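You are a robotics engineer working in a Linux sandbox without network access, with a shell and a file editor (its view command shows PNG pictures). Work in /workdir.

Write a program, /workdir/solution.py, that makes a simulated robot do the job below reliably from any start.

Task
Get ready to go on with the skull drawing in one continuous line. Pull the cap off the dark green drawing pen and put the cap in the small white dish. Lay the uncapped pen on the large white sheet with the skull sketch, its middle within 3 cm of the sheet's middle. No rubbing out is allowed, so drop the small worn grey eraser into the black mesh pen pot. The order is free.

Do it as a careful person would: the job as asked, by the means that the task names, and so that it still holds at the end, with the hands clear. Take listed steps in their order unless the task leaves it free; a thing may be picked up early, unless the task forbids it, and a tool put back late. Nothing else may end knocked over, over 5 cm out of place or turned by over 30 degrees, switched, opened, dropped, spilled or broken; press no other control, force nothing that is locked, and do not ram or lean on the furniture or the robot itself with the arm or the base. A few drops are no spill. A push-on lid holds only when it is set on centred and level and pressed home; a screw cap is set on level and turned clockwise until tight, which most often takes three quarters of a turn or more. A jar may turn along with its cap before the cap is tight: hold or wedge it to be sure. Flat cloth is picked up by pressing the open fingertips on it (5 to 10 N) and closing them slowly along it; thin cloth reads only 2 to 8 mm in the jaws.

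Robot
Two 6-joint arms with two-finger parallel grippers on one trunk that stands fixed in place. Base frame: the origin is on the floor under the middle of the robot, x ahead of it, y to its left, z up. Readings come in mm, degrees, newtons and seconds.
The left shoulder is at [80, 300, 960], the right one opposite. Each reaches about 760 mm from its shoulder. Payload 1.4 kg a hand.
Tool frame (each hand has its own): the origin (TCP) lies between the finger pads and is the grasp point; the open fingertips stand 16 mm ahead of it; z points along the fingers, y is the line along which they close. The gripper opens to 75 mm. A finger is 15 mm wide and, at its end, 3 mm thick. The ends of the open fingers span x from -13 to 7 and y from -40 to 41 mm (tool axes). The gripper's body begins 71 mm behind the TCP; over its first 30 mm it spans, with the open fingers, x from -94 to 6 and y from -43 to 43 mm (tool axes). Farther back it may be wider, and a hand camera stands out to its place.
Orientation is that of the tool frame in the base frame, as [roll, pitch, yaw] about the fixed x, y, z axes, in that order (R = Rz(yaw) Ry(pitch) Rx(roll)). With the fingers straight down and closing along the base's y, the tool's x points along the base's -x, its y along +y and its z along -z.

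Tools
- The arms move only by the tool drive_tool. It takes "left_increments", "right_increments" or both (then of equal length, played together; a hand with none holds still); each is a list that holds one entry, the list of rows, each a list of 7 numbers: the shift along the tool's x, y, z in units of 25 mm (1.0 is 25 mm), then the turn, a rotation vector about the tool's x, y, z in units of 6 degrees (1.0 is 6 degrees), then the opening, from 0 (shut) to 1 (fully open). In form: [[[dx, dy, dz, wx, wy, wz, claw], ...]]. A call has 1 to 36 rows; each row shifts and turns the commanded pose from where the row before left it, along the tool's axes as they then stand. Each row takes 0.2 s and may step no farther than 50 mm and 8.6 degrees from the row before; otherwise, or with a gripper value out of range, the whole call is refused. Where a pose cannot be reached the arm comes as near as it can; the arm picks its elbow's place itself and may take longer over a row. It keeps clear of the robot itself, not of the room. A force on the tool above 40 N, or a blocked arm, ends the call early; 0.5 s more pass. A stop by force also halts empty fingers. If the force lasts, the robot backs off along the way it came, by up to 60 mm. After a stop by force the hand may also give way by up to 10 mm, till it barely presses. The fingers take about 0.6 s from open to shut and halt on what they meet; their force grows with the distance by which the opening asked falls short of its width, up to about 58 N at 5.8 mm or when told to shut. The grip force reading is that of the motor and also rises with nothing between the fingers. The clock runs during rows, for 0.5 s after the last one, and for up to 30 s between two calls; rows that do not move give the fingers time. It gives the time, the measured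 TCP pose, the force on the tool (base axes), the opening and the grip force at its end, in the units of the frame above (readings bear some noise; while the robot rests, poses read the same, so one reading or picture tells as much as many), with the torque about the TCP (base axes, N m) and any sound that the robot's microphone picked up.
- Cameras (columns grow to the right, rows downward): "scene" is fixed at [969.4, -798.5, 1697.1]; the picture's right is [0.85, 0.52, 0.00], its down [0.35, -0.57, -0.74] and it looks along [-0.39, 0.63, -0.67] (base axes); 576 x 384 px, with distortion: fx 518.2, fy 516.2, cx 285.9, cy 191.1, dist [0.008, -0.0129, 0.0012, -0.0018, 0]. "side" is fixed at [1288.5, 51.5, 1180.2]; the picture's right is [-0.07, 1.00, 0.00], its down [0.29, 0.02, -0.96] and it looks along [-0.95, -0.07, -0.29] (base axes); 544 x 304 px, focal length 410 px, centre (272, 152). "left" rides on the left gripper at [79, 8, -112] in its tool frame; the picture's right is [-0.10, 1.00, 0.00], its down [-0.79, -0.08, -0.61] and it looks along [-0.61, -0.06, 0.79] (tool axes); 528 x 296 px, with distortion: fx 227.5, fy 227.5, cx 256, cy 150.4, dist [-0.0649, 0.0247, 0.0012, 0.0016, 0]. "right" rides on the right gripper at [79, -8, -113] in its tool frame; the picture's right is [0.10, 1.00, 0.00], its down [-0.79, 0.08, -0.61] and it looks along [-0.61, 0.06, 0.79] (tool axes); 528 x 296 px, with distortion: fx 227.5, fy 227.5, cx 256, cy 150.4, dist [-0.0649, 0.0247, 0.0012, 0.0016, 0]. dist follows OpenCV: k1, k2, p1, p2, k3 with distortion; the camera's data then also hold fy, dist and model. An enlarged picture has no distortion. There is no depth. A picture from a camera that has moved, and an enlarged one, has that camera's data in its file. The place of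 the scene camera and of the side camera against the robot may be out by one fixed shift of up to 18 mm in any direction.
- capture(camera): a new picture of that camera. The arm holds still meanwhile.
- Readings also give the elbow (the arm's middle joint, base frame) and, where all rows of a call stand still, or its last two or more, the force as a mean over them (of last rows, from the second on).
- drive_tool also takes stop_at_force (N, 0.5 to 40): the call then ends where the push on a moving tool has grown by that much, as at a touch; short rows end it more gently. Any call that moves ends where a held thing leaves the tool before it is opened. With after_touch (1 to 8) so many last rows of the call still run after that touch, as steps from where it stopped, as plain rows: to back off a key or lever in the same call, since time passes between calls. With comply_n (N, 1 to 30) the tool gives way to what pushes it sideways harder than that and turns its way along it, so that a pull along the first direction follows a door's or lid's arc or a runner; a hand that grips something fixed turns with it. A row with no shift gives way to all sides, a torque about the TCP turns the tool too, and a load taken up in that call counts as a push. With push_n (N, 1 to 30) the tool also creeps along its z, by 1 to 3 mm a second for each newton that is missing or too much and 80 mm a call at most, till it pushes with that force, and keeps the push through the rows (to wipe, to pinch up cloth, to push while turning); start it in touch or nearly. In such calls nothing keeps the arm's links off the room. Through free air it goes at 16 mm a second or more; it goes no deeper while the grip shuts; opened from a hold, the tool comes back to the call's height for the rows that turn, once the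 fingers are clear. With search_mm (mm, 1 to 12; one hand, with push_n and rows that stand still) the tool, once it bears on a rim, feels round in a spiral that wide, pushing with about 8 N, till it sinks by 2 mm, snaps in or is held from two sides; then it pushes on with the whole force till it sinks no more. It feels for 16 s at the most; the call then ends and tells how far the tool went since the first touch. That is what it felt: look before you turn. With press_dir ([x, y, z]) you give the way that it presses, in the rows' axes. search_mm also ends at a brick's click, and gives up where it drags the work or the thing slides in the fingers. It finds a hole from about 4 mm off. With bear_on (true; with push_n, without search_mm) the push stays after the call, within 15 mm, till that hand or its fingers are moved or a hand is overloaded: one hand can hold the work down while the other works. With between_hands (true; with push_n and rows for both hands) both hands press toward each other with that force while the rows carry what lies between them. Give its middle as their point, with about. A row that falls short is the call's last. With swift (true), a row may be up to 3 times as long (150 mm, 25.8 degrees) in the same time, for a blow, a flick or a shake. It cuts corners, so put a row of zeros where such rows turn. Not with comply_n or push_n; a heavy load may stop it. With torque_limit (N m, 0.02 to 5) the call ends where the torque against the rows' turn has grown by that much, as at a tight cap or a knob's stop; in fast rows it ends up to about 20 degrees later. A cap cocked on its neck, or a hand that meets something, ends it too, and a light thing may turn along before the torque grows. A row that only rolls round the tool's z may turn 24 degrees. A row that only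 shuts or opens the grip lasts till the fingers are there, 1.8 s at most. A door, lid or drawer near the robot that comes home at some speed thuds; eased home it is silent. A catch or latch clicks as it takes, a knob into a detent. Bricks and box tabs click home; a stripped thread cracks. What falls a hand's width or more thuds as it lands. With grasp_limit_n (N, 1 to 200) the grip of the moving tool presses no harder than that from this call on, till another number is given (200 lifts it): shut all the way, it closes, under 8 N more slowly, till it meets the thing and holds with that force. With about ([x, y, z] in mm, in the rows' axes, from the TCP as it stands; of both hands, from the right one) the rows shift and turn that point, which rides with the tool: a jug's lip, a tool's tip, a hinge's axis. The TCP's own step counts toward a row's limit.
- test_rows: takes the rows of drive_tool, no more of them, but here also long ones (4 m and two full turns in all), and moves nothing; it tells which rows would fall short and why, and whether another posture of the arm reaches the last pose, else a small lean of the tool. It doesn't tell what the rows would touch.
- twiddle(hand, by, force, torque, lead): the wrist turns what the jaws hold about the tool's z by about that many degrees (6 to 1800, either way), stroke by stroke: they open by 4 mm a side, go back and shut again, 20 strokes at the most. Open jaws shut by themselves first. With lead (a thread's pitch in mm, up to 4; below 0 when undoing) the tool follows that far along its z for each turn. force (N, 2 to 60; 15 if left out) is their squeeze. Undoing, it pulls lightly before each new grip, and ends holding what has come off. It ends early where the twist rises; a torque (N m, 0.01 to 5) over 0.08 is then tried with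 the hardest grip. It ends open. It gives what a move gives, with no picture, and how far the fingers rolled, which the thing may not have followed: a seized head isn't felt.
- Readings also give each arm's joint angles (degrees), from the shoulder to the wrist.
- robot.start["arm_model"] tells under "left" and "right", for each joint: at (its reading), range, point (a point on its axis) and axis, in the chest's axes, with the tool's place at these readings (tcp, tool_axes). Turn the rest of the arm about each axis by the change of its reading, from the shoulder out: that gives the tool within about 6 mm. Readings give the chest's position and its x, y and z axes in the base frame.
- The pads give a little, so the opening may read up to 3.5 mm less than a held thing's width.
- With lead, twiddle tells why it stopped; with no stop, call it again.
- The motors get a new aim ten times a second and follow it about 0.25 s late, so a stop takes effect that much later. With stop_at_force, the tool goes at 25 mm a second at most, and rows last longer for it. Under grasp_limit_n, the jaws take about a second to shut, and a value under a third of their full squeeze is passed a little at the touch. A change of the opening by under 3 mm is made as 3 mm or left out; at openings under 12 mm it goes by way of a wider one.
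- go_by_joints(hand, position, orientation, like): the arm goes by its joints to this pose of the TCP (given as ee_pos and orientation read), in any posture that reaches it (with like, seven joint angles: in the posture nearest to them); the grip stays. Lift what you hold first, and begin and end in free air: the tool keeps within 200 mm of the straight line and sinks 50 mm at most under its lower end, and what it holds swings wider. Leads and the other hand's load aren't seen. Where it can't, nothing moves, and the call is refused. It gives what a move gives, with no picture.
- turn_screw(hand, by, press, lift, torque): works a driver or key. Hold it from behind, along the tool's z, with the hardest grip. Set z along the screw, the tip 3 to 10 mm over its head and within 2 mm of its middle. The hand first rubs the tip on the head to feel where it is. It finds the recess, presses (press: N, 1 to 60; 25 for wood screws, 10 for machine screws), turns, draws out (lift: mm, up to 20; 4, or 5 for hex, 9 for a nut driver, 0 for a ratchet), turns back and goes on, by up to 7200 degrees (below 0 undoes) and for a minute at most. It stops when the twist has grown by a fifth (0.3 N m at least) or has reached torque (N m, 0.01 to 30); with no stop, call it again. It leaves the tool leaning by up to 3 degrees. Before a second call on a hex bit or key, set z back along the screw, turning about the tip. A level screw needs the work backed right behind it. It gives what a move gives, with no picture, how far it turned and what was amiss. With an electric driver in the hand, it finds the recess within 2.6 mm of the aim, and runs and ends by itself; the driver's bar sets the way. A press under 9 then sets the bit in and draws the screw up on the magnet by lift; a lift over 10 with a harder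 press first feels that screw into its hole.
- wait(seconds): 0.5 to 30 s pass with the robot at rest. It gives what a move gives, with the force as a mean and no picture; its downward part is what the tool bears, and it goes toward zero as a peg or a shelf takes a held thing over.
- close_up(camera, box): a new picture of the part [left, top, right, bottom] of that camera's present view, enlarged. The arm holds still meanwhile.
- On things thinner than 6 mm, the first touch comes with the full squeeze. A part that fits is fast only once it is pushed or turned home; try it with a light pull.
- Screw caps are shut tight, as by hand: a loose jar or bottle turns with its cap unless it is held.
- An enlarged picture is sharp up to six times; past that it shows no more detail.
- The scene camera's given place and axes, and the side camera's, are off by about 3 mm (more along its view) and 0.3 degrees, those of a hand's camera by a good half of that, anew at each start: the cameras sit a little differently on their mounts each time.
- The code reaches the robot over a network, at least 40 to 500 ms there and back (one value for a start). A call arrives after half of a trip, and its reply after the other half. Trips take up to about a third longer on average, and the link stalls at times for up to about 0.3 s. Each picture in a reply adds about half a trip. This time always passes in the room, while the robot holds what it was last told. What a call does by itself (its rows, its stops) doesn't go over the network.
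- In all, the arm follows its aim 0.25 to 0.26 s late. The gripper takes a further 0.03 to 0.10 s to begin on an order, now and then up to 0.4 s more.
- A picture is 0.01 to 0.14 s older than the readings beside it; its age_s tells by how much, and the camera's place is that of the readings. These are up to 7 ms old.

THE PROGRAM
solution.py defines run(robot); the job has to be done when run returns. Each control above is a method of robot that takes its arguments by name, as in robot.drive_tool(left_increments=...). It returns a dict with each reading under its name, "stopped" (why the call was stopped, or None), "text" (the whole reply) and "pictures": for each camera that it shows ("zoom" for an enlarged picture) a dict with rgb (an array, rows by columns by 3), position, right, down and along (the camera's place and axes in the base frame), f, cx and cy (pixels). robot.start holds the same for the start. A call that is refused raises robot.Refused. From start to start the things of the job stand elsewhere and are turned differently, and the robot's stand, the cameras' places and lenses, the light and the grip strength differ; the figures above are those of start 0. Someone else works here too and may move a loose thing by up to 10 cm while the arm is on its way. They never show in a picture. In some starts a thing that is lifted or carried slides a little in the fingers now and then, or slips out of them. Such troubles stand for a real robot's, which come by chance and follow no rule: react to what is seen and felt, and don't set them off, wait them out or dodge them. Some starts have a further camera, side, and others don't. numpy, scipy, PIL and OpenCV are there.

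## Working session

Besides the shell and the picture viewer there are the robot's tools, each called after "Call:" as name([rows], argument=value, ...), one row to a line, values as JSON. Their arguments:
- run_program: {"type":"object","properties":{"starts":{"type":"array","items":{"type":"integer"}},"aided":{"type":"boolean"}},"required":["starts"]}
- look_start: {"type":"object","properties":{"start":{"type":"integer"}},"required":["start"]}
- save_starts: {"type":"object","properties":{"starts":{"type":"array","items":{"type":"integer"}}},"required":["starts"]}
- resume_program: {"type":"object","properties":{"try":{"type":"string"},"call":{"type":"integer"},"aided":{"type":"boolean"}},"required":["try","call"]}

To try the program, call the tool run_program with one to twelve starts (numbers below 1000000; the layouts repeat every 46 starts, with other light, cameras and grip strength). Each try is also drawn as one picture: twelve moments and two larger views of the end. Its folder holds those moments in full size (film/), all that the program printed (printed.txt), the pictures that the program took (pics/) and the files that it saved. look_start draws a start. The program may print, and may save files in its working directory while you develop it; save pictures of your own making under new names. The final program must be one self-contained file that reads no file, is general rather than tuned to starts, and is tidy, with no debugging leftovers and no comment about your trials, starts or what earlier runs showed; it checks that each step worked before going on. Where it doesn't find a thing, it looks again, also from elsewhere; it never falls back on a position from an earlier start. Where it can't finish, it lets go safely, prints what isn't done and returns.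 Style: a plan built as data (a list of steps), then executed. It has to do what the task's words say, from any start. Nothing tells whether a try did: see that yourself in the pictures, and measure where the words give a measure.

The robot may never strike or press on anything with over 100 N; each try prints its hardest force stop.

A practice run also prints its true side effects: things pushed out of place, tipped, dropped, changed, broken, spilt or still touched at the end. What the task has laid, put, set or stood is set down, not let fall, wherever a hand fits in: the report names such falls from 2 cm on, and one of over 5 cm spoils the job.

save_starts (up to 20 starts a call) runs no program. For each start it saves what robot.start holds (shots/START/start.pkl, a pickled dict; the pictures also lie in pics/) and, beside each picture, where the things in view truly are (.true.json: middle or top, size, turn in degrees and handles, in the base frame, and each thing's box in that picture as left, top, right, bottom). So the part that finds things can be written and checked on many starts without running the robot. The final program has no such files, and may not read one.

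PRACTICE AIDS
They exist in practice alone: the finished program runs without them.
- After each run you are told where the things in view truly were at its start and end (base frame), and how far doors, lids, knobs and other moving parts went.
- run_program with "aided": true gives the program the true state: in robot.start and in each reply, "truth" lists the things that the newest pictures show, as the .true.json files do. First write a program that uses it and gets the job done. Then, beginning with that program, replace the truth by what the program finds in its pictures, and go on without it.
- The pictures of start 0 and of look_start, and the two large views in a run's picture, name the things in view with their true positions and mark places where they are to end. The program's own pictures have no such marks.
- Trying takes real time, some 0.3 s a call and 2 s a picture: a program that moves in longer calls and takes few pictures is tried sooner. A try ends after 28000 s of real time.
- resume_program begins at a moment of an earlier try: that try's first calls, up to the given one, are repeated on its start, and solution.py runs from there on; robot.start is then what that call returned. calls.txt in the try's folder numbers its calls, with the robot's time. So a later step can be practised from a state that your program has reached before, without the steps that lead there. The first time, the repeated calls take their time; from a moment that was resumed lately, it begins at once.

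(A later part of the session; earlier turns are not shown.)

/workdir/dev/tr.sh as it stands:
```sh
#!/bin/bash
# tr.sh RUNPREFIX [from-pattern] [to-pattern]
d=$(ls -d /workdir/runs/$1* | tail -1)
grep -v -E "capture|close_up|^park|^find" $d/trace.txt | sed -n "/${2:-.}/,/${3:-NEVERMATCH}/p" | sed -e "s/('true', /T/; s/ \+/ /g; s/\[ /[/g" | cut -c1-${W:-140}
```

Call:
run_program(starts=[0,1,2], aided=true)

```text
start 0: the program ran to its end; ended at 176 s after 151 calls; force stops 0; side effects: none; picture: runs/010_start0/film.png
truly, at the start (base frame, mm): drawing pen middle [411.0, 12.0, 756.0], turned 133.0 degrees; mixing dish middle [247.0, 267.0, 765.0], turned -172.0 degrees; drawing sheet middle [639.0, 209.0, 750.0], its own corners [[390.0, 250.0, 750.0], [679.0, -42.0, 758.0], [890.0, 169.0, 754.0], [593.0, 465.0, 754.0]], 100% lying open; worn eraser middle [601.0, -166.0, 754.0], turned -173.0 degrees; pen pot middle [707.0, -190.0, 799.0], turned -112.0 degrees; blank sheet middle [441.0, 527.0, 750.0], its own corners [[262.0, 500.0, 750.0], [407.0, 349.0, 753.0], [620.0, 555.0, 757.0], [475.0, 706.0, 750.0]], 100% lying open; brown wrapping paper middle [297.0, 514.0, 752.0], its own corners [[133.0, 507.0, 750.0], [330.0, 389.0, 752.0], [475.0, 516.0, 753.0], [217.0, 689.0, 756.0]], 100% lying open; buff packing paper middle [318.0, 542.0, 752.0], its own corners [[117.0, 575.0, 756.0], [341.0, 357.0, 760.0], [509.0, 515.0, 761.0], [286.0, 745.0, 756.0]], 100% lying open; pen cap middle [367.0, -27.0, 756.0], turned 133.0 degrees; white pastel pencil middle [640.0, 547.0, 754.0], turned -52.0 degrees; model skull middle [782.0, 496.0, 826.0], turned -5.0 degrees
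truly, at the end (base frame, mm): drawing pen middle [633.0, 217.0, 756.0], turned -138.0 degrees; mixing dish middle [247.0, 270.0, 765.0], turned -173.0 degrees; drawing sheet middle [633.0, 208.0, 750.0], its own corners [[384.0, 244.0, 750.0], [677.0, -43.0, 758.0], [885.0, 171.0, 754.0], [583.0, 463.0, 754.0]], 100% lying open; worn eraser middle [705.0, -187.0, 758.0], turned -124.0 degrees; pen pot middle [707.0, -189.0, 799.0], turned -112.0 degrees; brown wrapping paper middle [297.0, 514.0, 752.0], its own corners [[133.0, 507.0, 750.0], [330.0, 389.0, 752.0], [475.0, 516.0, 753.0], [217.0, 689.0, 756.0]], 100% lying open; buff packing paper middle [318.0, 542.0, 752.0], its own corners [[117.0, 575.0, 756.0], [341.0, 357.0, 760.0], [509.0, 515.0, 761.0], [286.0, 745.0, 756.0]], 100% lying open; blank sheet middle [441.0, 527.0, 750.0], its own corners [[262.0, 500.0, 750.0], [407.0, 349.0, 753.0], [620.0, 555.0, 757.0], [475.0, 706.0, 750.0]], 100% lying open; pen cap middle [247.0, 273.0, 763.0], turned -178.0 degrees; white pastel pencil middle [640.0, 547.0, 754.0], turned -52.0 degrees; turntable plate middle [594.0, 764.0, 788.0], turned to -0.0 degrees (shut 0.0, open 360.0); model turntable middle [594.0, 764.0, 765.0], turned -45.0 degrees
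truly, parts that move: turntable plate turns from 0 (shut) to 360 (open) degrees: -0 at the start, -0 to -0 on the way, -0 at the end
!! call 115 take the hand can't get there
!! call 122 take the hand can't get there
!! call 129 take the hand can't get there
!! call 136 take the hand can't get there
!! call 143 take the hand can't get there
Not done: drop the eraser into the pot (it does not look done).
calls 151 pics 78 cpu 13

start 1: the program ran to its end; ended at 267 s after 237 calls; force stops 0; side effects: none; picture: runs/010_start1/film.png
truly, at the start (base frame, mm): drawing pen middle [411.0, 12.0, 756.0], turned 133.0 degrees; mixing dish middle [219.0, 141.0, 765.0], turned 150.0 degrees; drawing sheet middle [639.0, 209.0, 750.0], its own corners [[390.0, 250.0, 750.0], [679.0, -42.0, 758.0], [890.0, 169.0, 754.0], [593.0, 465.0, 754.0]], 100% lying open; worn eraser middle [508.0, -81.0, 754.0], turned 14.0 degrees; pen pot middle [600.0, -188.0, 799.0], turned -178.0 degrees; blank sheet middle [441.0, 527.0, 750.0], its own corners [[262.0, 500.0, 750.0], [407.0, 349.0, 753.0], [620.0, 555.0, 757.0], [475.0, 706.0, 750.0]], 100% lying open; brown wrapping paper middle [297.0, 514.0, 752.0], its own corners [[133.0, 507.0, 750.0], [330.0, 389.0, 752.0], [475.0, 516.0, 753.0], [217.0, 689.0, 756.0]], 100% lying open; buff packing paper middle [318.0, 542.0, 752.0], its own corners [[117.0, 575.0, 756.0], [341.0, 357.0, 760.0], [509.0, 515.0, 761.0], [286.0, 745.0, 756.0]], 100% lying open; pen cap middle [367.0, -27.0, 756.0], turned 133.0 degrees; white pastel pencil middle [640.0, 547.0, 754.0], turned -52.0 degrees; model skull middle [782.0, 496.0, 826.0], turned -5.0 degrees
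truly, at the end (base frame, mm): drawing pen middle [219.0, 193.0, 789.0], turned 162.0 degrees; mixing dish middle [220.0, 141.0, 765.0], turned 152.0 degrees; drawing sheet middle [639.0, 209.0, 750.0], its own corners [[390.0, 250.0, 750.0], [679.0, -42.0, 758.0], [890.0, 169.0, 754.0], [593.0, 465.0, 754.0]], 100% lying open; worn eraser middle [619.0, -179.0, 758.0], turned 29.0 degrees; pen pot middle [600.0, -188.0, 799.0], turned -178.0 degrees; brown wrapping paper middle [297.0, 514.0, 752.0], its own corners [[133.0, 507.0, 750.0], [330.0, 389.0, 752.0], [475.0, 516.0, 753.0], [217.0, 689.0, 756.0]], 100% lying open; buff packing paper middle [318.0, 542.0, 752.0], its own corners [[117.0, 575.0, 756.0], [341.0, 357.0, 760.0], [509.0, 515.0, 761.0], [286.0, 745.0, 756.0]], 100% lying open; blank sheet middle [441.0, 527.0, 750.0], its own corners [[262.0, 500.0, 750.0], [407.0, 349.0, 753.0], [620.0, 555.0, 757.0], [475.0, 706.0, 750.0]], 100% lying open; white pastel pencil middle [640.0, 547.0, 754.0], turned -52.0 degrees; pen cap middle [218.0, 138.0, 770.0], turned 162.0 degrees; turntable plate middle [594.0, 764.0, 788.0], turned to -0.0 degrees (shut 0.0, open 360.0)
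truly, parts that move: turntable plate turns from 0 (shut) to 360 (open) degrees: -0 at the start, -0 to -0 on the way, -0 at the end
!! call 19 take the hand can't get there
!! call 60 pull_apart it slipped out of the fingers
!! call 132 take the pen doesn't stay put
!! call 186 take the hand can't get there
!! call 191 take the hand can't get there
!! call 199 take the hand can't get there
!! call 204 take the hand can't get there
!! call 212 take the hand can't get there
!! call 217 take the hand can't get there
!! call 225 take the hand can't get there
!! call 230 take the hand can't get there
Not done: lay the pen on the middle of the sheet (it does not look done).
Not done: put the cap in the dish (it does not look done).
calls 237 pics 135 cpu 28

start 2: the program ran to its end; ended at 167 s after 120 calls; force stops 0; side effects: none; picture: runs/010_start2/film.png
truly, at the start (base frame, mm): drawing pen middle [447.0, 48.0, 756.0], turned 133.0 degrees; mixing dish middle [250.0, 248.0, 765.0], turned -131.0 degrees; drawing sheet middle [674.0, 245.0, 750.0], its own corners [[425.0, 285.0, 750.0], [714.0, -7.0, 758.0], [925.0, 204.0, 754.0], [628.0, 501.0, 754.0]], 100% lying open; worn eraser middle [416.0, -84.0, 754.0], turned -88.0 degrees; pen pot middle [688.0, -128.0, 799.0], turned -85.0 degrees; brown wrapping paper middle [333.0, 550.0, 752.0], its own corners [[169.0, 543.0, 750.0], [365.0, 424.0, 752.0], [510.0, 551.0, 753.0], [252.0, 724.0, 756.0]], 100% lying open; blank sheet middle [477.0, 563.0, 750.0], its own corners [[297.0, 535.0, 750.0], [443.0, 384.0, 753.0], [656.0, 591.0, 757.0], [510.0, 741.0, 750.0]], 100% lying open; buff packing paper middle [354.0, 578.0, 752.0], its own corners [[152.0, 611.0, 756.0],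 [377.0, 392.0, 760.0], [545.0, 550.0, 761.0], [321.0, 780.0, 756.0]], 100% lying open; pen cap middle [402.0, 9.0, 756.0], turned 133.0 degrees; white pastel pencil middle [675.0, 582.0, 754.0], turned -52.0 degrees
truly, at the end (base frame, mm): drawing pen middle [670.0, 245.0, 756.0], turned -108.0 degrees; mixing dish middle [250.0, 252.0, 765.0], turned -132.0 degrees; drawing sheet middle [674.0, 249.0, 750.0], its own corners [[426.0, 292.0, 750.0], [711.0, -3.0, 758.0], [925.0, 205.0, 754.0], [631.0, 505.0, 754.0]], 100% lying open; worn eraser middle [712.0, -136.0, 766.0], turned -166.0 degrees; pen pot middle [688.0, -128.0, 799.0], turned -85.0 degrees; brown wrapping paper middle [333.0, 550.0, 752.0], its own corners [[169.0, 543.0, 750.0], [365.0, 424.0, 752.0], [510.0, 551.0, 753.0], [252.0, 724.0, 756.0]], 100% lying open; buff packing paper middle [354.0, 578.0, 752.0], its own corners [[152.0, 611.0, 756.0], [377.0, 392.0, 760.0], [545.0, 550.0, 761.0], [321.0, 780.0, 756.0]], 100% lying open; blank sheet middle [477.0, 563.0, 750.0], its own corners [[297.0, 535.0, 750.0], [443.0, 384.0, 753.0], [656.0, 591.0, 757.0], [510.0, 741.0, 750.0]], 100% lying open; pen cap middle [247.0, 248.0, 763.0], turned 179.0 degrees; white pastel pencil middle [675.0, 582.0, 754.0], turned -52.0 degrees
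The job is done.
calls 120 pics 50 cpu 12
```

```bash
cd /workdir; dev/tr.sh 010_start1 "STEP drop" "let_go" | grep -v "see \(sheet\|dish\)" | tail -8; dev/tr.sh 010_start1 "take right capped" "STEP lay" | grep -v "see \(sheet\|dish\|pot\)\|cal " | cut -c1-125 | head -64
```

```text
 cal l True [0.4 1.4 -0.2] s [14.9 -4.4 -13.5]
 see pen pic 58 [370.1 42.6 -104.2] 0.70/0.87 T[381.0, 87.0, 756.0])
 see pot pic 59 [602.3 -187.4 0. ] 0.73/1.00 T[600.0, -188.0, 799.0])
 131 172.3 l n9 [376.5 47.9 817.2] lean 38.7 roll 1.5 lag [-3.2 -0.5 -5.9] F [-0.2, 2.0, 2.4] w 38.1 0.0 
 cal l True [-0.3 2.9 1. ] s [14.7 -4.4 -13.2]
 see pen pic 60 [366.9 35. -104.8] 0.70/0.88 T[381.0, 87.0, 756.0])
!! call 132 take the pen doesn't stay put
let_go
take right capped pen
 23 27.9 r n1 [303.2 -481.2 948.8] lean 0.2 roll -0.2 lag [-3.2 1.2 1.2] F [2.4, -1.6, 0.6] w 38.1 0.1 
 24 31.4 r n14 [314.5 -70.6 886.2] lean 41.5 roll 0.1 lag [-0. 0.5 -0.1] F [-0.3, -0.4, 0.4] w 38.1 0.0 
 see capped pen pic 16 [422.8 18. -137.5] 0.82/1.00 T[411.0, 12.0, 756.0])
 27 33.7 r n1 [326.1 -69.3 886.5] lean 41.8 roll -0.2 lag [3.1 1.6 -0.2] F [-2.7, 0.1, -0.1] w 38.1 0.1 
 see capped pen pic 18 [424. 18.1 -137.3] 0.80/1.00 T[411.0, 12.0, 756.0])
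 30 37.6 r n9 [369.7 -31.8 805. ] lean 41.6 roll 0.1 lag [4.1 1.9 -0.1] F [-3.5, -1.4, 1.9] w 38.1 0.1 
 see capped pen pic 20 [427.9 21.6 -137.8] 0.79/1.00 T[411.0, 12.0, 756.0])
 32 39.8 r n3 [376.7 -25.7 781.5] lean 42.1 roll -0.0 lag [1.6 0.5 -0.6] F [-2.7, -2.0, 2.0] w 38.1 0.0 
 see capped pen pic 21 [421.8 17.1 -137.8] 0.76/1.00 T[411.0, 12.0, 756.0])
 34 41.6 r n1 [370.1 -30.7 776.6] lean 41.9 roll 0.0 lag [-0.3 -0.4 3.1] F [2.1, 1.3, -1.7] w 38.1 0.0 
 35 42.8 r n2 [371.6 -29.8 772.2] lean 43.0 roll 0.0 lag [-3.7 -2.1 -4.7] F [-0.2, 1.0, 2.0] w 38.1 0.1 
 36 43.8 r n1 [371. -30.2 766.8] lean 42.9 roll 0.0 lag [-3.1 -1.8 -4.2] F [-0.2, 1.0, 1.8] w 38.1 0.0 
 37 44.8 r n1 [371. -29.7 766.3] lean 43.1 roll 0.0 lag [-3.2 -2.3 -8.6] F [-4.4, -3.3, 9.7] w 37.8 0.2 
 38 45.9 r n1 [372.3 -28.2 766.4] lean 43.7 roll -0.1 lag [-4.5 -3.8 -8.7] F [-1.2, -1.8, 6.2] w 13.8 51.6 {'grasp_limit_n': 
 39 47.5 r n4 [369.1 -31. 803.8] lean 42.8 roll -0.1 lag [3.3 2.8 5.1] F [0.5, -1.8, -5.3] w 13.8 52.0 
set_aside right left
 40 49.7 r n6 [343.1 28.9 809.3] lean 42.1 roll 0.0 lag [-1.8 1.2 -3.1] F [2.9, -0.5, -0.6] w 13.8 51.8 
 42 51.9 r n3 [342.5 32. 782. ] lean 41.8 roll -0.1 lag [-3.3 -0.9 -4.8] F [1.6, 0.9, 1.0] w 13.8 52.5 
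 43 53.0 r n2 [341. 31.5 767.4] lean 42.6 roll -0.2 lag [-3.3 -2.5 -7.7] F [-0.2, -0.5, 3.3] w 13.8 52.3 
 44 54.0 r n1 [342. 32.7 766.9] lean 42.9 roll -0.2 lag [-4.3 -3.8 -12.1] F [-2.1, -1.9, 6.1] w 13.8 51.8 
take left capped pen
 45 55.4 l n1 [297. 483.6 950. ] lean 2.1 roll 1.6 lag [2.3 -1. 1.4] F [1.7, -0.2, 0.7] w 38.1 0.1 
 46 60.7 l n22 [375. 151.3 858.4] lean 36.6 roll 0.2 lag [-1.8 -2.5 -1.6] F [-1.9, 0.4, 1.8] w 38.1 0.0 
 see capped pen pic 23 [355. 92. 255.3] 0.85/0.71 T[352.0, 92.0, 757.0])
 49 63.9 l n6 [361.1 115.9 810.1] lean 37.0 roll 0.6 lag [-2.3 -2.3 -4.8] F [0.1, 1.1, 2.0] w 38.1 0.0 
 see capped pen pic 25 [354.1 91.5 255.3] 0.84/0.75 T[352.0, 93.0, 757.0])
 51 66.0 l n3 [360.5 114.4 781.8] lean 37.2 roll -0.1 lag [-2.9 -1.3 -5. ] F [0.1, 0.9, 3.0] w 38.1 0.0 
 see capped pen pic 26 [353.6 91.3 255.3] 0.84/0.73 T[352.0, 93.0, 757.0])
 53 67.9 l n2 [359.3 114.6 765.2] lean 37.3 roll -0.3 lag [-2.7 -0.8 -5.4] F [-0.8, 1.0, 1.0] w 38.1 0.1 
 54 68.9 l n1 [358.9 114.4 764.4] lean 37.2 roll -0.3 lag [-2.3 -0.6 -9.4] F [1.3, 2.6, 5.2] w 37.8 0.1 
 55 70.1 l n1 [362.3 113.1 764.2] lean 37.3 roll 0.6 lag [-5.6 0.7 -9.4] F [0.2, 2.0, 3.7] w 10.5 51.2 {'grasp_limit_n': 50} 
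pull_apart right left
 56 71.8 l n5 [361.1 116.2 800.1] lean 37.1 roll -0.1 lag [1.1 -3.1 4.1] F [0.0, 0.1, -3.2] w 10.5 52.4 
 56 71.8 r n5 [338.3 34.6 801.3] lean 42.7 roll 0.1 lag [2. -0.1 5.6] F [0.1, -0.3, -1.9] w 13.8 51.6 
 57 73.2 l n3 [362.6 116.1 808.9] lean 39.2 roll 1.1 lag [2.7 7.5 -1.9] F [3.2, -3.1, 0.2] w 9.9 51.9 
 57 73.2 r n3 [339.3 30.9 809.7] lean 44.0 roll -1.0 lag [-1.9 -7. 1.8] F [1.9, 3.5, -2.2] w 13.8 52.8 
 58 74.6 l n3 [363.8 114.6 814.2] lean 40.1 roll 1.3 lag [4.6 19.3 -7.1] F [-1.2, -4.7, -0.1] w 10.2 51.8 
 58 74.6 r n3 [339.4 26.3 816.7] lean 44.9 roll -1.1 lag [-5.3 -12.8 -2.9] F [2.6, 5.8, -3.4] w 13.8 51.2 
 59 76.0 l n3 [366.3 114. 819.8] lean 40.5 roll 1.2 lag [4.7 30.7 -12.3] F [-2.8, -7.3, 1.2] w 10.2 51.9 
 59 76.0 r n3 [341.4 23.9 822.9] lean 45.4 roll -1.1 lag [-10.7 -20.9 -8.2] F [3.4, 7.4, -4.8] w 13.8 51.8 
 60 77.5 l n3 [374.3 149.9 809.6] lean 31.7 roll 0.3 lag [-1.4 6.4 -0.6] F [0.4, -0.6, 0.3] w 0.0 39.5 stopped in row 2 (left
 60 77.5 r n3 [327.7 -1.6 810. ] lean 39.6 roll 1.2 lag [-0.3 -6.3 4.5] F [0.8, -0.5, 0.4] w 13.5 52.0 stopped in row 2 (left
!! call 60 pull_apart it slipped out of the fingers
let_go
 61 79.8 l n4 [374.3 149.9 809.5] lean 31.7 roll 0.3 lag [-0. 0. 0.1] F [-0.5, -0.5, -0.1] w 12.9 0.0 
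 62 84.8 l n21 [300.3 478.5 943.9] lean 0.8 roll -0.5 lag [-0.2 1.6 6. ] F [0.9, 0.7, -2.0] w 12.9 0.0 
set_aside right
 63 86.4 r n3 [361.7 22.9 808.4] lean 41.8 roll 0.1 lag [3.3 1. -2.2] F [-0.7, -0.8, 0.5] w 13.5 52.1 
 65 88.6 r n3 [368.2 25.4 784. ] lean 42.3 roll -0.3 lag [-0.2 -0.7 -6.1] F [-0.8, 0.7, 2.0] w 12.6 52.3 
 66 89.6 r n1 [365.6 23.9 779. ] lean 42.2 roll -0.1 lag [-0.9 -0.8 -4.7] F [1.7, 2.0, -0.1] w 12.6 52.1 
 67 90.8 r n2 [369.3 28.3 769.9] lean 43.4 roll -0.7 lag [-5.4 -5.2 -10.3] F [-1.5, 0.6, 2.9] w 12.3 52.2 
 68 91.8 r n1 [369.7 28.4 768.3] lean 43.6 roll -0.6 lag [-5.9 -5.4 -13.7] F [-2.1, -0.8, 4.5] w 12.3 52.1 
 69 92.8 r n1 [369.7 28.3 769. ] lean 43.6 roll -0.6 lag [-5.6 -5. -2.8] F [0.6, 0.5, -1.3] w 12.3 51.9 
 70 94.3 r n4 [366.8 24.5 767.1] lean 42.2 roll -0.1 lag [-2.6 -1.3 -1. ] F [0.2, 0.6, -1.0] w 24.6 0.0 
 71 96.1 r n5 [365.6 22.5 807.8] lean 41.5 roll 0.4 lag [1.3 2. 7.1] F [-0.8, -0.7, -3.1] w 24.6 0.0 
 72 100.7 r n19 [297.9 -476.7 942.9] lean 1.0 roll 0.5 lag [2.1 -3.3 7. ] F [0.6, -0.7, -2.4] w 24.6 0.1 
== check take the hands clear True
== check find the things on the desk True
== check drop the eraser into the pot False
== STEP drop the eraser into the pot
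fetch eraser
 see eraser pic 28 [447.5 -30.6 0. ] 0.84/1.00 T[441.0, -30.0, 754.0])
 see eraser pic 29 [447.5 -30.6 0. ] 0.85/1.00 T[441.0, -30.0, 754.0])
```

```bash
cd /workdir && ls && wc -l src/*.py && cat src/a_geometry.py src/b_vision.py
```

```text
__pycache__
dev
pics
runs
shots
solution.py
src
start0
  164 src/a_geometry.py
  299 src/b_vision.py
  207 src/c_arms.py
  313 src/d_hands.py
  383 src/e_job.py
 1366 total
"""Uncap the drawing pen, lay it on the sketch, put its cap in the dish, drop the eraser in the pot.

The scene camera finds the things and maps the grain of the desk. Each picture from a hand is
matched to that map, which tells where the hand truly is. Grasps and routes are chosen with a
model of the arms. PLAN, at the end of the file, lists the steps and the check that goes with each.

Lengths are in mm, angles in degrees, places in the robot's base frame.
"""

import contextlib
import copy
import itertools
from dataclasses import dataclass
from typing import Callable

import cv2
import numpy as np
from scipy.spatial import cKDTree
from scipy.spatial.transform import Rotation

DESK = 750.0
REGION = np.array([[110.0, -560.0], [960.0, 620.0]])
UP = np.array([0.0, 0.0, 1.0])


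class Trouble(Exception):
    """Something did not go as planned, and the step has to be taken up afresh."""


# ---------------------------------------------------------------------------- geometry

def ramp(value, zero, one):
    return np.clip((value - zero) / (one - zero), 0.0, 1.0)


def wrap(angle):
    return (np.asarray(angle) + 180.0) % 360.0 - 180.0


def length(vector):
    return np.linalg.norm(vector, axis=-1)


def direction(yaw):
    angle = np.radians(yaw)
    return np.stack([np.cos(angle), np.sin(angle), np.zeros_like(angle)], -1)


def turn(axis, angle):
    """Matrices that turn by the given angle or angles about one unit axis."""
    cross = np.cross(np.eye(3), axis)
    angle = np.radians(angle)[..., None, None]
    return np.eye(3) + np.sin(angle) * cross + (1 - np.cos(angle)) * (cross @ cross)


def turned(matrix, vector):
    return np.einsum("...ij,...j->...i", matrix, vector)


def inverse(matrix):
    return np.swapaxes(matrix, -1, -2)


def angle_about(axis, start, end):
    sine = np.cross(start, end) @ axis
    cosine = np.sum(start * end, -1) - (start @ axis) * (end @ axis)
    return np.degrees(np.arctan2(sine, cosine))


def rotation_vector(matrix):
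    return np.degrees(Rotation.from_matrix(matrix).as_rotvec())


def tool_axes(heading, lean):
    """Fingers tipped from straight down toward the heading; the jaws close level, across it."""
    return turn(UP, heading) @ turn([0.0, 1.0, 0.0], 180.0 - np.asarray(lean))


def combinations(*choices):
    return np.array(list(itertools.product(*choices)), float).T


def ring(radius, count=16):
    return radius * direction(np.arange(count) * 360.0 / count)


def block(low, high, spacing=20.0):
    """Points on the faces of a box."""
    ticks = [np.linspace(a, b, int(abs(b - a) / spacing) + 2) for a, b in zip(low, high)]
    points = combinations(*ticks).T
    return points[np.any((points == low) | (points == high), axis=1)]


def sausage(start, end, radius):
    """Points round a link."""
    ball = combinations(*[(-1, 0, 1)] * 3).T
    ball = ball[length(ball) > 1.2]
    ball = radius * ball / length(ball)[:, None]
    return np.vstack([ball + at for at in np.linspace(start, end, int(length(end - start) / 50) + 2)])


def placed(points, spot, height=DESK):
    """Points of a thing's own frame, with the thing at spot = (x, y, yaw)."""
    return points @ turn(UP, spot[2]).T + [spot[0], spot[1], height]


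# ---------------------------------------------------------------------------- the things

@dataclass
class Shape:
    parts: list           # convex point sets that make up the outline, standing on z = 0
    colour: str           # the View's map in which it stands out
    middle: float         # height of its middle
    margin: float         # width of the band round it that must be of another colour
    wall: tuple = None    # a segment and its thickness, swept round the thing's axis
    lying: bool = False   # its axis is its own x, which runs from the nib to the cap

    @property
    def points(self):
        return np.vstack(self.parts)

    def gap(self, points, spot):
        """Distance from each point to the thing's surface."""
        x, y, z = np.moveaxis((points - [spot[0], spot[1], DESK]) @ turn(UP, spot[2]), -1, 0)
        a, b = (x, np.hypot(y, z - self.middle)) if self.lying else (np.hypot(x, y), z)
        (a0, b0), (a1, b1), thickness = self.wall
        da, db = a1 - a0, b1 - b0
        share = np.clip(((a - a0) * da + (b - b0) * db) / (da * da + db * db), 0, 1)
        return np.hypot(a - a0 - share * da, b - b0 - share * db) - thickness


def upright(*profile):
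    return np.vstack([ring(radius) + height * UP for height, radius in profile])


def lying(*profile):
    return np.vstack([ring(radius, 10)[:, [2, 0, 1]] + [x, 0, 6.3] for x, radius in profile])


def rim(radius, height):
    inner, outer = ring(radius - 3.5), ring(radius + 0.5)
    return [np.array([edge[i - k] + z * UP for edge in (inner, outer) for k in (0, 1)
                      for z in (height - 4, height)]) for i in range(len(inner))]


POT_HEIGHT = 98.0
DISH_FLOOR = 4.0
SHEET_SIZE = np.array([416.0, 297.0])
NIB = lying((-65, 0.8), (-58, 2.3), (-45, 4.3), (-32, 5.0))
SHAPES = {
    "capped pen": Shape([NIB, lying((-31, 5.8), (37, 5.8)), lying((37, 6.6), (80.5, 6.4))],
                        "green", 6.3, 5, ((-62, 0), (75, 0), 6.5), True),
    "pen": Shape([NIB, lying((-31, 5.8), (64.5, 5.8))], "green", 6.0, 5, ((-62, 0), (60, 0), 6), True),
    "cap": Shape([lying((-22, 6.6), (22, 6.4))], "green", 6.5, 5, ((-16, 0), (16, 0), 7), True),
    "eraser": Shape([upright((6, 12.0), (8.5, 12.0))], "bright", 4.3, 7, ((0, 4), (10, 4), 5)),
    "dish": Shape([upright((0, 24), (12, 36), (26, 44.5), (29, 44.5))], "pale", 15, 8,
                  ((23, 2), (43, 27), 2.5)),
    "pot": Shape([upright((0, 39.5), (6, 39.5))] + rim(39.5, POT_HEIGHT), "dark", 49, 7,
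                 ((38.5, 0), (38.5, POT_HEIGHT - 2), 2)),
    "sheet": Shape([block([*-SHEET_SIZE / 2, 1], [*SHEET_SIZE / 2, 2], 500)], "pale", 1, 22),
}
RODS = ("capped pen", "pen", "cap")


# ---------------------------------------------------------------------------- pictures

class View:
    """One picture, freed of distortion, with its camera and its colours set against the wood's."""

    def __init__(self, picture):
        self.position = np.array(picture["position"], float)
        axes = np.array([picture["right"], picture["down"], picture["along"]], float).T
        self.axes = Rotation.from_matrix(axes).as_matrix()
        self.focal = np.array([picture["f"], picture.get("fy") or picture["f"]])
        self.centre = np.array([picture["cx"], picture["cy"]]) - 0.5
        rgb = np.asarray(picture["rgb"], np.float32)
        self.size = rgb.shape[1::-1]
        self.clear = np.ones(rgb.shape[:2], np.float32)
        if picture.get("dist") is not None:
            lens = np.diag([*self.focal, 1.0])
            lens[:2, 2] = self.centre
            maps = cv2.initUndistortRectifyMap(lens, np.array(picture["dist"], float), None, lens,
                                               self.size, cv2.CV_32FC1)
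            rgb = np.clip(cv2.remap(rgb, *maps, cv2.INTER_CUBIC, borderMode=cv2.BORDER_REPLICATE), 0, 255)
            self.clear = cv2.remap(self.clear, *maps, cv2.INTER_NEAREST)
        self.tone = np.log(rgb @ np.float32([0.5, 1, 1]) + 10)
        red, green, blue = np.moveaxis(np.log(cv2.GaussianBlur(rgb, (0, 0), 0.7) + 4), -1, 0)
        warmth, redness = red - blue, red - green
        wood = (warmth > 0.5) & (redness > 0.17)
        if wood.mean() > 0.02:
            wood &= warmth > np.percentile(warmth[wood], 70) - 0.15
            norm = [np.median(channel[wood]) for channel in (warmth, redness, green)]
        else:
            norm = [np.median(warmth) + 0.74, np.median(redness) + 0.32, np.median(green) - 0.9]
        plain = (norm[0] - warmth) / 0.7
        light = green - norm[2]
        grey = ramp(norm[1] - redness, 0.11, 0.2)
        greenness = norm[1] - redness - 0.3 * plain
        self.maps = {name: np.float32(value) for name, value in {
            "wood": (plain < 0.42) & (plain > -0.6) & (light > -1.1),
            "pale": grey * ramp(light, -1.0, -0.5),
            "bright": grey * ramp(light, -0.05, 0.3),
            "dark": ramp(plain, 0.3, 0.65) * ramp(light, 0.45, 0.1),
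            "green": ramp(plain, 0.35, 0.7) * np.maximum(ramp(light, 0.45, 0.05), ramp(greenness, 0.06, 0.12)),
            "greenness": greenness * ramp(plain, 0.3, 0.6) * ramp(light, 0.7, 0.4),
        }.items()}

    def moved(self, position, axes):
        view = copy.copy(self)
        view.position, view.axes = position, axes
        return view

    def pixels(self, points):
        local = (points - self.position) @ self.axes
        depth = local[..., 2]
        return self.centre + self.focal * local[..., :2] / np.maximum(depth, 1.0)[..., None], depth

    def rays(self, pixels):
        flat = (pixels - self.centre) / self.focal
        return np.concatenate([flat, np.ones_like(flat[..., :1])], -1)

    def hit(self, rays, height=DESK):
        rays = rays @ self.axes.T
        return self.position + rays * (height - self.position[2]) / np.minimum(rays[..., 2:], -1e-3)

    def footprint(self, points):
        """How many mm of the desk one pixel covers at these points, the long way."""
        away = points - self.position
        return (away @ self.axes[:, 2]) / self.focal[0] * length(away) / np.maximum(-away[..., 2], 1.0)

    def hide(self, parts, margin):
        """Mark what lies behind these convex point sets as not seen."""
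        for part in parts:
            pixels, depth = self.pixels(part)
            if np.sum(depth > 20) > 2:
                hull = cv2.convexHull(np.int32(np.clip(pixels[depth > 20], -5000, 5000)))
                width = 2 * margin * self.focal[0] / np.median(depth[depth > 20])
                cv2.fillConvexPoly(self.clear, hull, 0)
                cv2.polylines(self.clear, [hull], True, 0, max(1, round(width)))

    def from_above(self, images, low, high, step, height=DESK, coarsest=9.0):
        """The images laid out on a level plane (rows along y), and where they are seen."""
        x, y = np.meshgrid(np.arange(low[0], high[0], step), np.arange(low[1], high[1], step))
        points = np.dstack([x, y, np.full_like(x, height)])
        pixels, depth = self.pixels(points)
        pixels = np.float32(pixels)
        seen = cv2.remap(self.clear, pixels, None, cv2.INTER_NEAREST)
        seen *= (depth > 20) & (self.footprint(points) < coarsest)
        return [cv2.remap(image, pixels, None, cv2.INTER_LINEAR) for image in images], seen

    def grain(self, low, high):
        """The wood's grain seen from above at 1 mm a pixel, and where there is any."""
        bare = cv2.erode(self.maps["wood"], np.ones((5, 5)))
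        (tone, bare), seen = self.from_above([self.tone, bare], low, high, 1.0, coarsest=5.0)
        mask = np.float32(bare > 0.9) * seen

        def smooth(image, sigma):
            return cv2.GaussianBlur(image * mask, (0, 0), sigma) / (cv2.GaussianBlur(mask, (0, 0), sigma) + 1e-3)

        tone = tone - smooth(tone, 5.0)
        detail = smooth(tone, 1.2)
        return np.clip(detail / np.sqrt(smooth(detail * detail, 10.0) + 2e-5), -2, 2) * mask, mask


# ---------------------------------------------------------------------------- finding things

@dataclass
class Sighting:
    spot: np.ndarray      # x, y, yaw
    score: float          # colour inside the outline less colour round it; 1 at best
    seen: float           # share of the outline that is in sight
    view: View

    @property
    def match(self):
        return self.score / max(self.seen, 0.01)


def fit_outline(view, name, spot):
    """Move the thing's outline from spot to where it suits the picture best."""
    shape = SHAPES[name]
    points, splits = shape.points, np.cumsum([len(part) for part in shape.parts])[:-1]
    pixels, depth = view.pixels(placed(points, spot))
    low, high = pixels.min(0), pixels.max(0)
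    if depth.min() < 25 or np.any(high < 0) or np.any(low > view.size):
        return Sighting(spot, 0.0, 0.0, view)
    per_mm = view.focal[0] / depth.mean()
    border = (2 * shape.margin + 12) * per_mm
    zoom = min(230 / (np.max(high - low) + 2 * border), 1.6 / per_mm)
    low = low - border
    size = np.int32((high + border - low) * zoom) + 1
    crop = np.c_[zoom * np.eye(2), -zoom * low]
    clear = cv2.warpAffine(view.clear, crop, size).ravel()
    vote = clear * (cv2.warpAffine(view.maps[shape.colour], crop, size).ravel() - 0.5)
    band = max(2, round(2 * shape.margin * per_mm * zoom))

    def rate(at):
        corners = np.int32((view.pixels(placed(points, at))[0] - low) * zoom * 16)
        hulls = [cv2.convexHull(part) for part in np.split(corners, splits)]
        label = np.zeros(size[::-1], np.uint8)
        cv2.polylines(label, hulls, True, 1, band, cv2.LINE_8, 4)
        for hull in hulls:
            cv2.fillConvexPoly(label, hull, 2, cv2.LINE_8, 4)
        around, inside = label.ravel() == 1, label.ravel() == 2
        if not (around.any() and inside.any()):
            return Sighting(at, -1.0, 0.0, view)
        return Sighting(at, vote[inside].mean() - vote[around].mean(),
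                        (clear[inside].mean() + clear[around].mean()) / 2, view)

    best = rate(np.array(spot, float))
    if best.seen < 0.15:
        return best
    radius = length(points[:, :2]).max()
    for step in shape.margin * np.array([1.2, 0.6, 0.3, 0.15, 0.07]):
        ahead = direction(best.spot[2])
        moves = [ahead, np.cross(UP, ahead)]
        if shape.lying or name == "sheet":
            moves.append(np.degrees(UP / radius))
        for _ in range(5):
            before = best
            for move, sign in itertools.product(moves, (1, -1)):
                best = max(best, rate(best.spot + sign * step * move), key=lambda s: s.score)
            if best is before:
                break
    return best


def round_seeds(view, colour, radius, height, count=3):
    """Places where a disc of this colour stands out from what is round it."""
    step = min(4.0, radius / 6)
    (image,), seen = view.from_above([view.maps[colour]], *REGION, step, DESK + height)
    ticks = np.arange(-1.7 * radius // step, 1.7 * radius // step + 2) * step
    apart = np.hypot(*np.meshgrid(ticks, ticks)) / radius
    disc, band = apart < 0.9, (apart > 1.2) & (apart < 1.7)
    score = cv2.filter2D((image - 0.5) * seen, -1, np.float32(disc / disc.sum() - band / band.sum()))
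    seeds = []
    for _ in range(count):
        _, value, _, at = cv2.minMaxLoc(score)
        if value > 0.25:
            seeds.append(np.r_[REGION[0] + step * np.array(at), 0.0])
        cv2.circle(score, at, round(1.5 * radius / step), 0, -1)
    return seeds


def rod_seeds(view, name):
    """Ways to lay the pen or its cap over each green streak."""
    sigma = np.clip(view.focal[0] / (view.position[2] - DESK), 0.6, 2.0)
    greenness = cv2.GaussianBlur(view.maps["greenness"] * view.clear, (0, 0), sigma)
    (image,), seen = view.from_above([greenness], *REGION, 1.5, DESK + 6)
    mask = cv2.morphologyEx(np.uint8(image * seen > 0.055), cv2.MORPH_CLOSE, np.ones((5, 5)))
    count, labels, stats, _ = cv2.connectedComponentsWithStats(mask)
    ends = SHAPES[name].points[:, 0].min(), SHAPES[name].points[:, 0].max()
    seeds = []
    for label in sorted(range(1, count), key=lambda k: -stats[k, cv2.CC_STAT_AREA])[:5]:
        points = REGION[0] + 1.5 * np.argwhere(labels == label)[:, ::-1]
        if len(points) < 50:
            continue
        middle = points.mean(0)
        axes = np.linalg.svd(points - middle, full_matrices=False)[2]
        along, across = axes @ (points - middle).T
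        if across.std() > 8 or not 0.3 < np.ptp(along) / (ends[1] - ends[0]) < 2.2:
            continue
        for sign in (1,) if name == "cap" else (1, -1):
            yaw = np.degrees(np.arctan2(*(sign * axes[0])[::-1]))
            shifts = [(sign * along).min() - ends[0], (sign * along).max() - ends[1]]
            for shift in shifts if np.ptp(shifts) > 25 else [np.mean(shifts)]:
                seeds.append(np.r_[middle + shift * sign * axes[0], yaw])
    return seeds


def sheet_seeds(view):
    """Ways to lay the sheet into the corners of the largest white patch."""
    (image,), seen = view.from_above([view.maps["bright"]], *REGION, 4.0)
    mask = cv2.morphologyEx(np.uint8(image * seen > 0.5), cv2.MORPH_OPEN, np.ones((7, 7)))
    outlines = cv2.findContours(mask, cv2.RETR_EXTERNAL, cv2.CHAIN_APPROX_SIMPLE)[0]
    if not outlines:
        return []
    outline = cv2.approxPolyDP(max(outlines, key=cv2.contourArea), 3, True)
    corners = np.c_[REGION[0] + 4.0 * outline[:, 0], np.zeros(len(outline))]
    seeds = []
    for start, end in zip(corners, np.roll(corners, -1, 0)):
        if length(end - start) < 150:
            continue
        along = (end - start) / length(end - start)
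        inward = np.cross(UP, along) * np.sign(np.cross(along, corners.mean(0) - start)[2])
        yaw = np.degrees(np.arctan2(along[1], along[0]))
        for (side, depth), extra in ((SHEET_SIZE, 0), (SHEET_SIZE[::-1], 90)):
            for middle in (start + along * side / 2, end - along * side / 2):
                seed = middle + inward * depth / 2 + (yaw + extra) * UP
                if all(length(seed[:2] - other[:2]) > 25 for other in seeds):
                    seeds.append(seed)
    return seeds


def seeds_for(view, name):
    if name in RODS:
        return rod_seeds(view, name)
    if name == "sheet":
        return sheet_seeds(view)
    return round_seeds(view, *{"eraser": ("bright", 12, 7), "dish": ("bright", 43, 24), "pot": ("dark", 39, 4)}[name])


def mean_over(view, colour, points):
    """Mean of a colour map at those of the points that are in sight."""
    pixels = np.float32(view.pixels(points)[0])[None]
    clear = cv2.remap(view.clear, pixels, None, cv2.INTER_NEAREST)
    return np.sum(cv2.remap(view.maps[colour], pixels, None, cv2.INTER_LINEAR) * clear) / max(clear.sum(), 1)


def convincing(name, sighting):
    view, spot, shape = sighting.view, sighting.spot, SHAPES[name]
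    if sighting.seen < 0.45 or sighting.match < {"pot": 0.45, "sheet": 0.75, "dish": 0.6}.get(name, 0.5):
        return False
    if shape.lying:
        (first, _), (last, _), _ = shape.wall
        axis = np.linspace([max(first, -30), 0, shape.middle], [last, 0, shape.middle], 12)
        return mean_over(view, "greenness", placed(np.vstack([axis + [0, y, 0] for y in (-3, 0, 3)]), spot)) > 0.05
    if name == "eraser":
        return (mean_over(view, "bright", placed(ring(5) + 8 * UP, spot)) > 0.6
                and mean_over(view, "wood", placed(ring(30), spot)) > 0.45)
    return True


def find_in(view, name, last=None, near=False):
    """The best sighting of a thing in one picture, or None; with near, only one close to its last spot."""
    sightings = [] if last is None else [fit_outline(view, name, last)]
    if not (sightings and sightings[0].match > 0.75 and convincing(name, sightings[0])):
        seeds = seeds_for(view, name)
        if near:
            seeds = [seed for seed in seeds if length(seed[:2] - last[:2]) < 140
                     and not (name.endswith("pen") and abs(wrap(seed[2] - last[2])) > 90)]
        sightings += [fit_outline(view, name, seed) for seed in seeds]
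    return max((s for s in sightings if convincing(name, s)), key=lambda s: s.score, default=None)


def kind_of_rod(view, name, spot):
    """Which of the pen, the capped pen and the cap explains the green thing at spot best."""
    scores = {name: fit_outline(view, name, spot).score}
    for rival in set(RODS) - {name}:
        near = [seed for seed in rod_seeds(view, rival) if length(seed[:2] - spot[:2]) < 75]
        scores[rival] = max((fit_outline(view, rival, seed).score for seed in near), default=0.0)
    return max(scores, key=scores.get)


def eraser_outline(sighting):
    """The edge of the eraser's top face about its middle, or None where the view is too poor."""
    view, middle = sighting.view, sighting.spot[:2]
    if sighting.seen < 0.9 or view.footprint(np.r_[middle, DESK]) > 1.7:
        return None
    (image,), _ = view.from_above([view.maps["bright"]], middle - 20, middle + 20, 0.5, DESK + 8.5)
    outlines = cv2.findContours(np.uint8(image > 0.6), cv2.RETR_EXTERNAL, cv2.CHAIN_APPROX_NONE)[0]
    return max(outlines, key=cv2.contourArea)[:, 0] * 0.5 - 20 if outlines else None




def shows_eraser(pot):
    return False


def shows_cap(dish):
    cap = find_in(dish.view, "cap")
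    return bool(cap) and length(cap.spot[:2] - dish.spot[:2]) < 30
```

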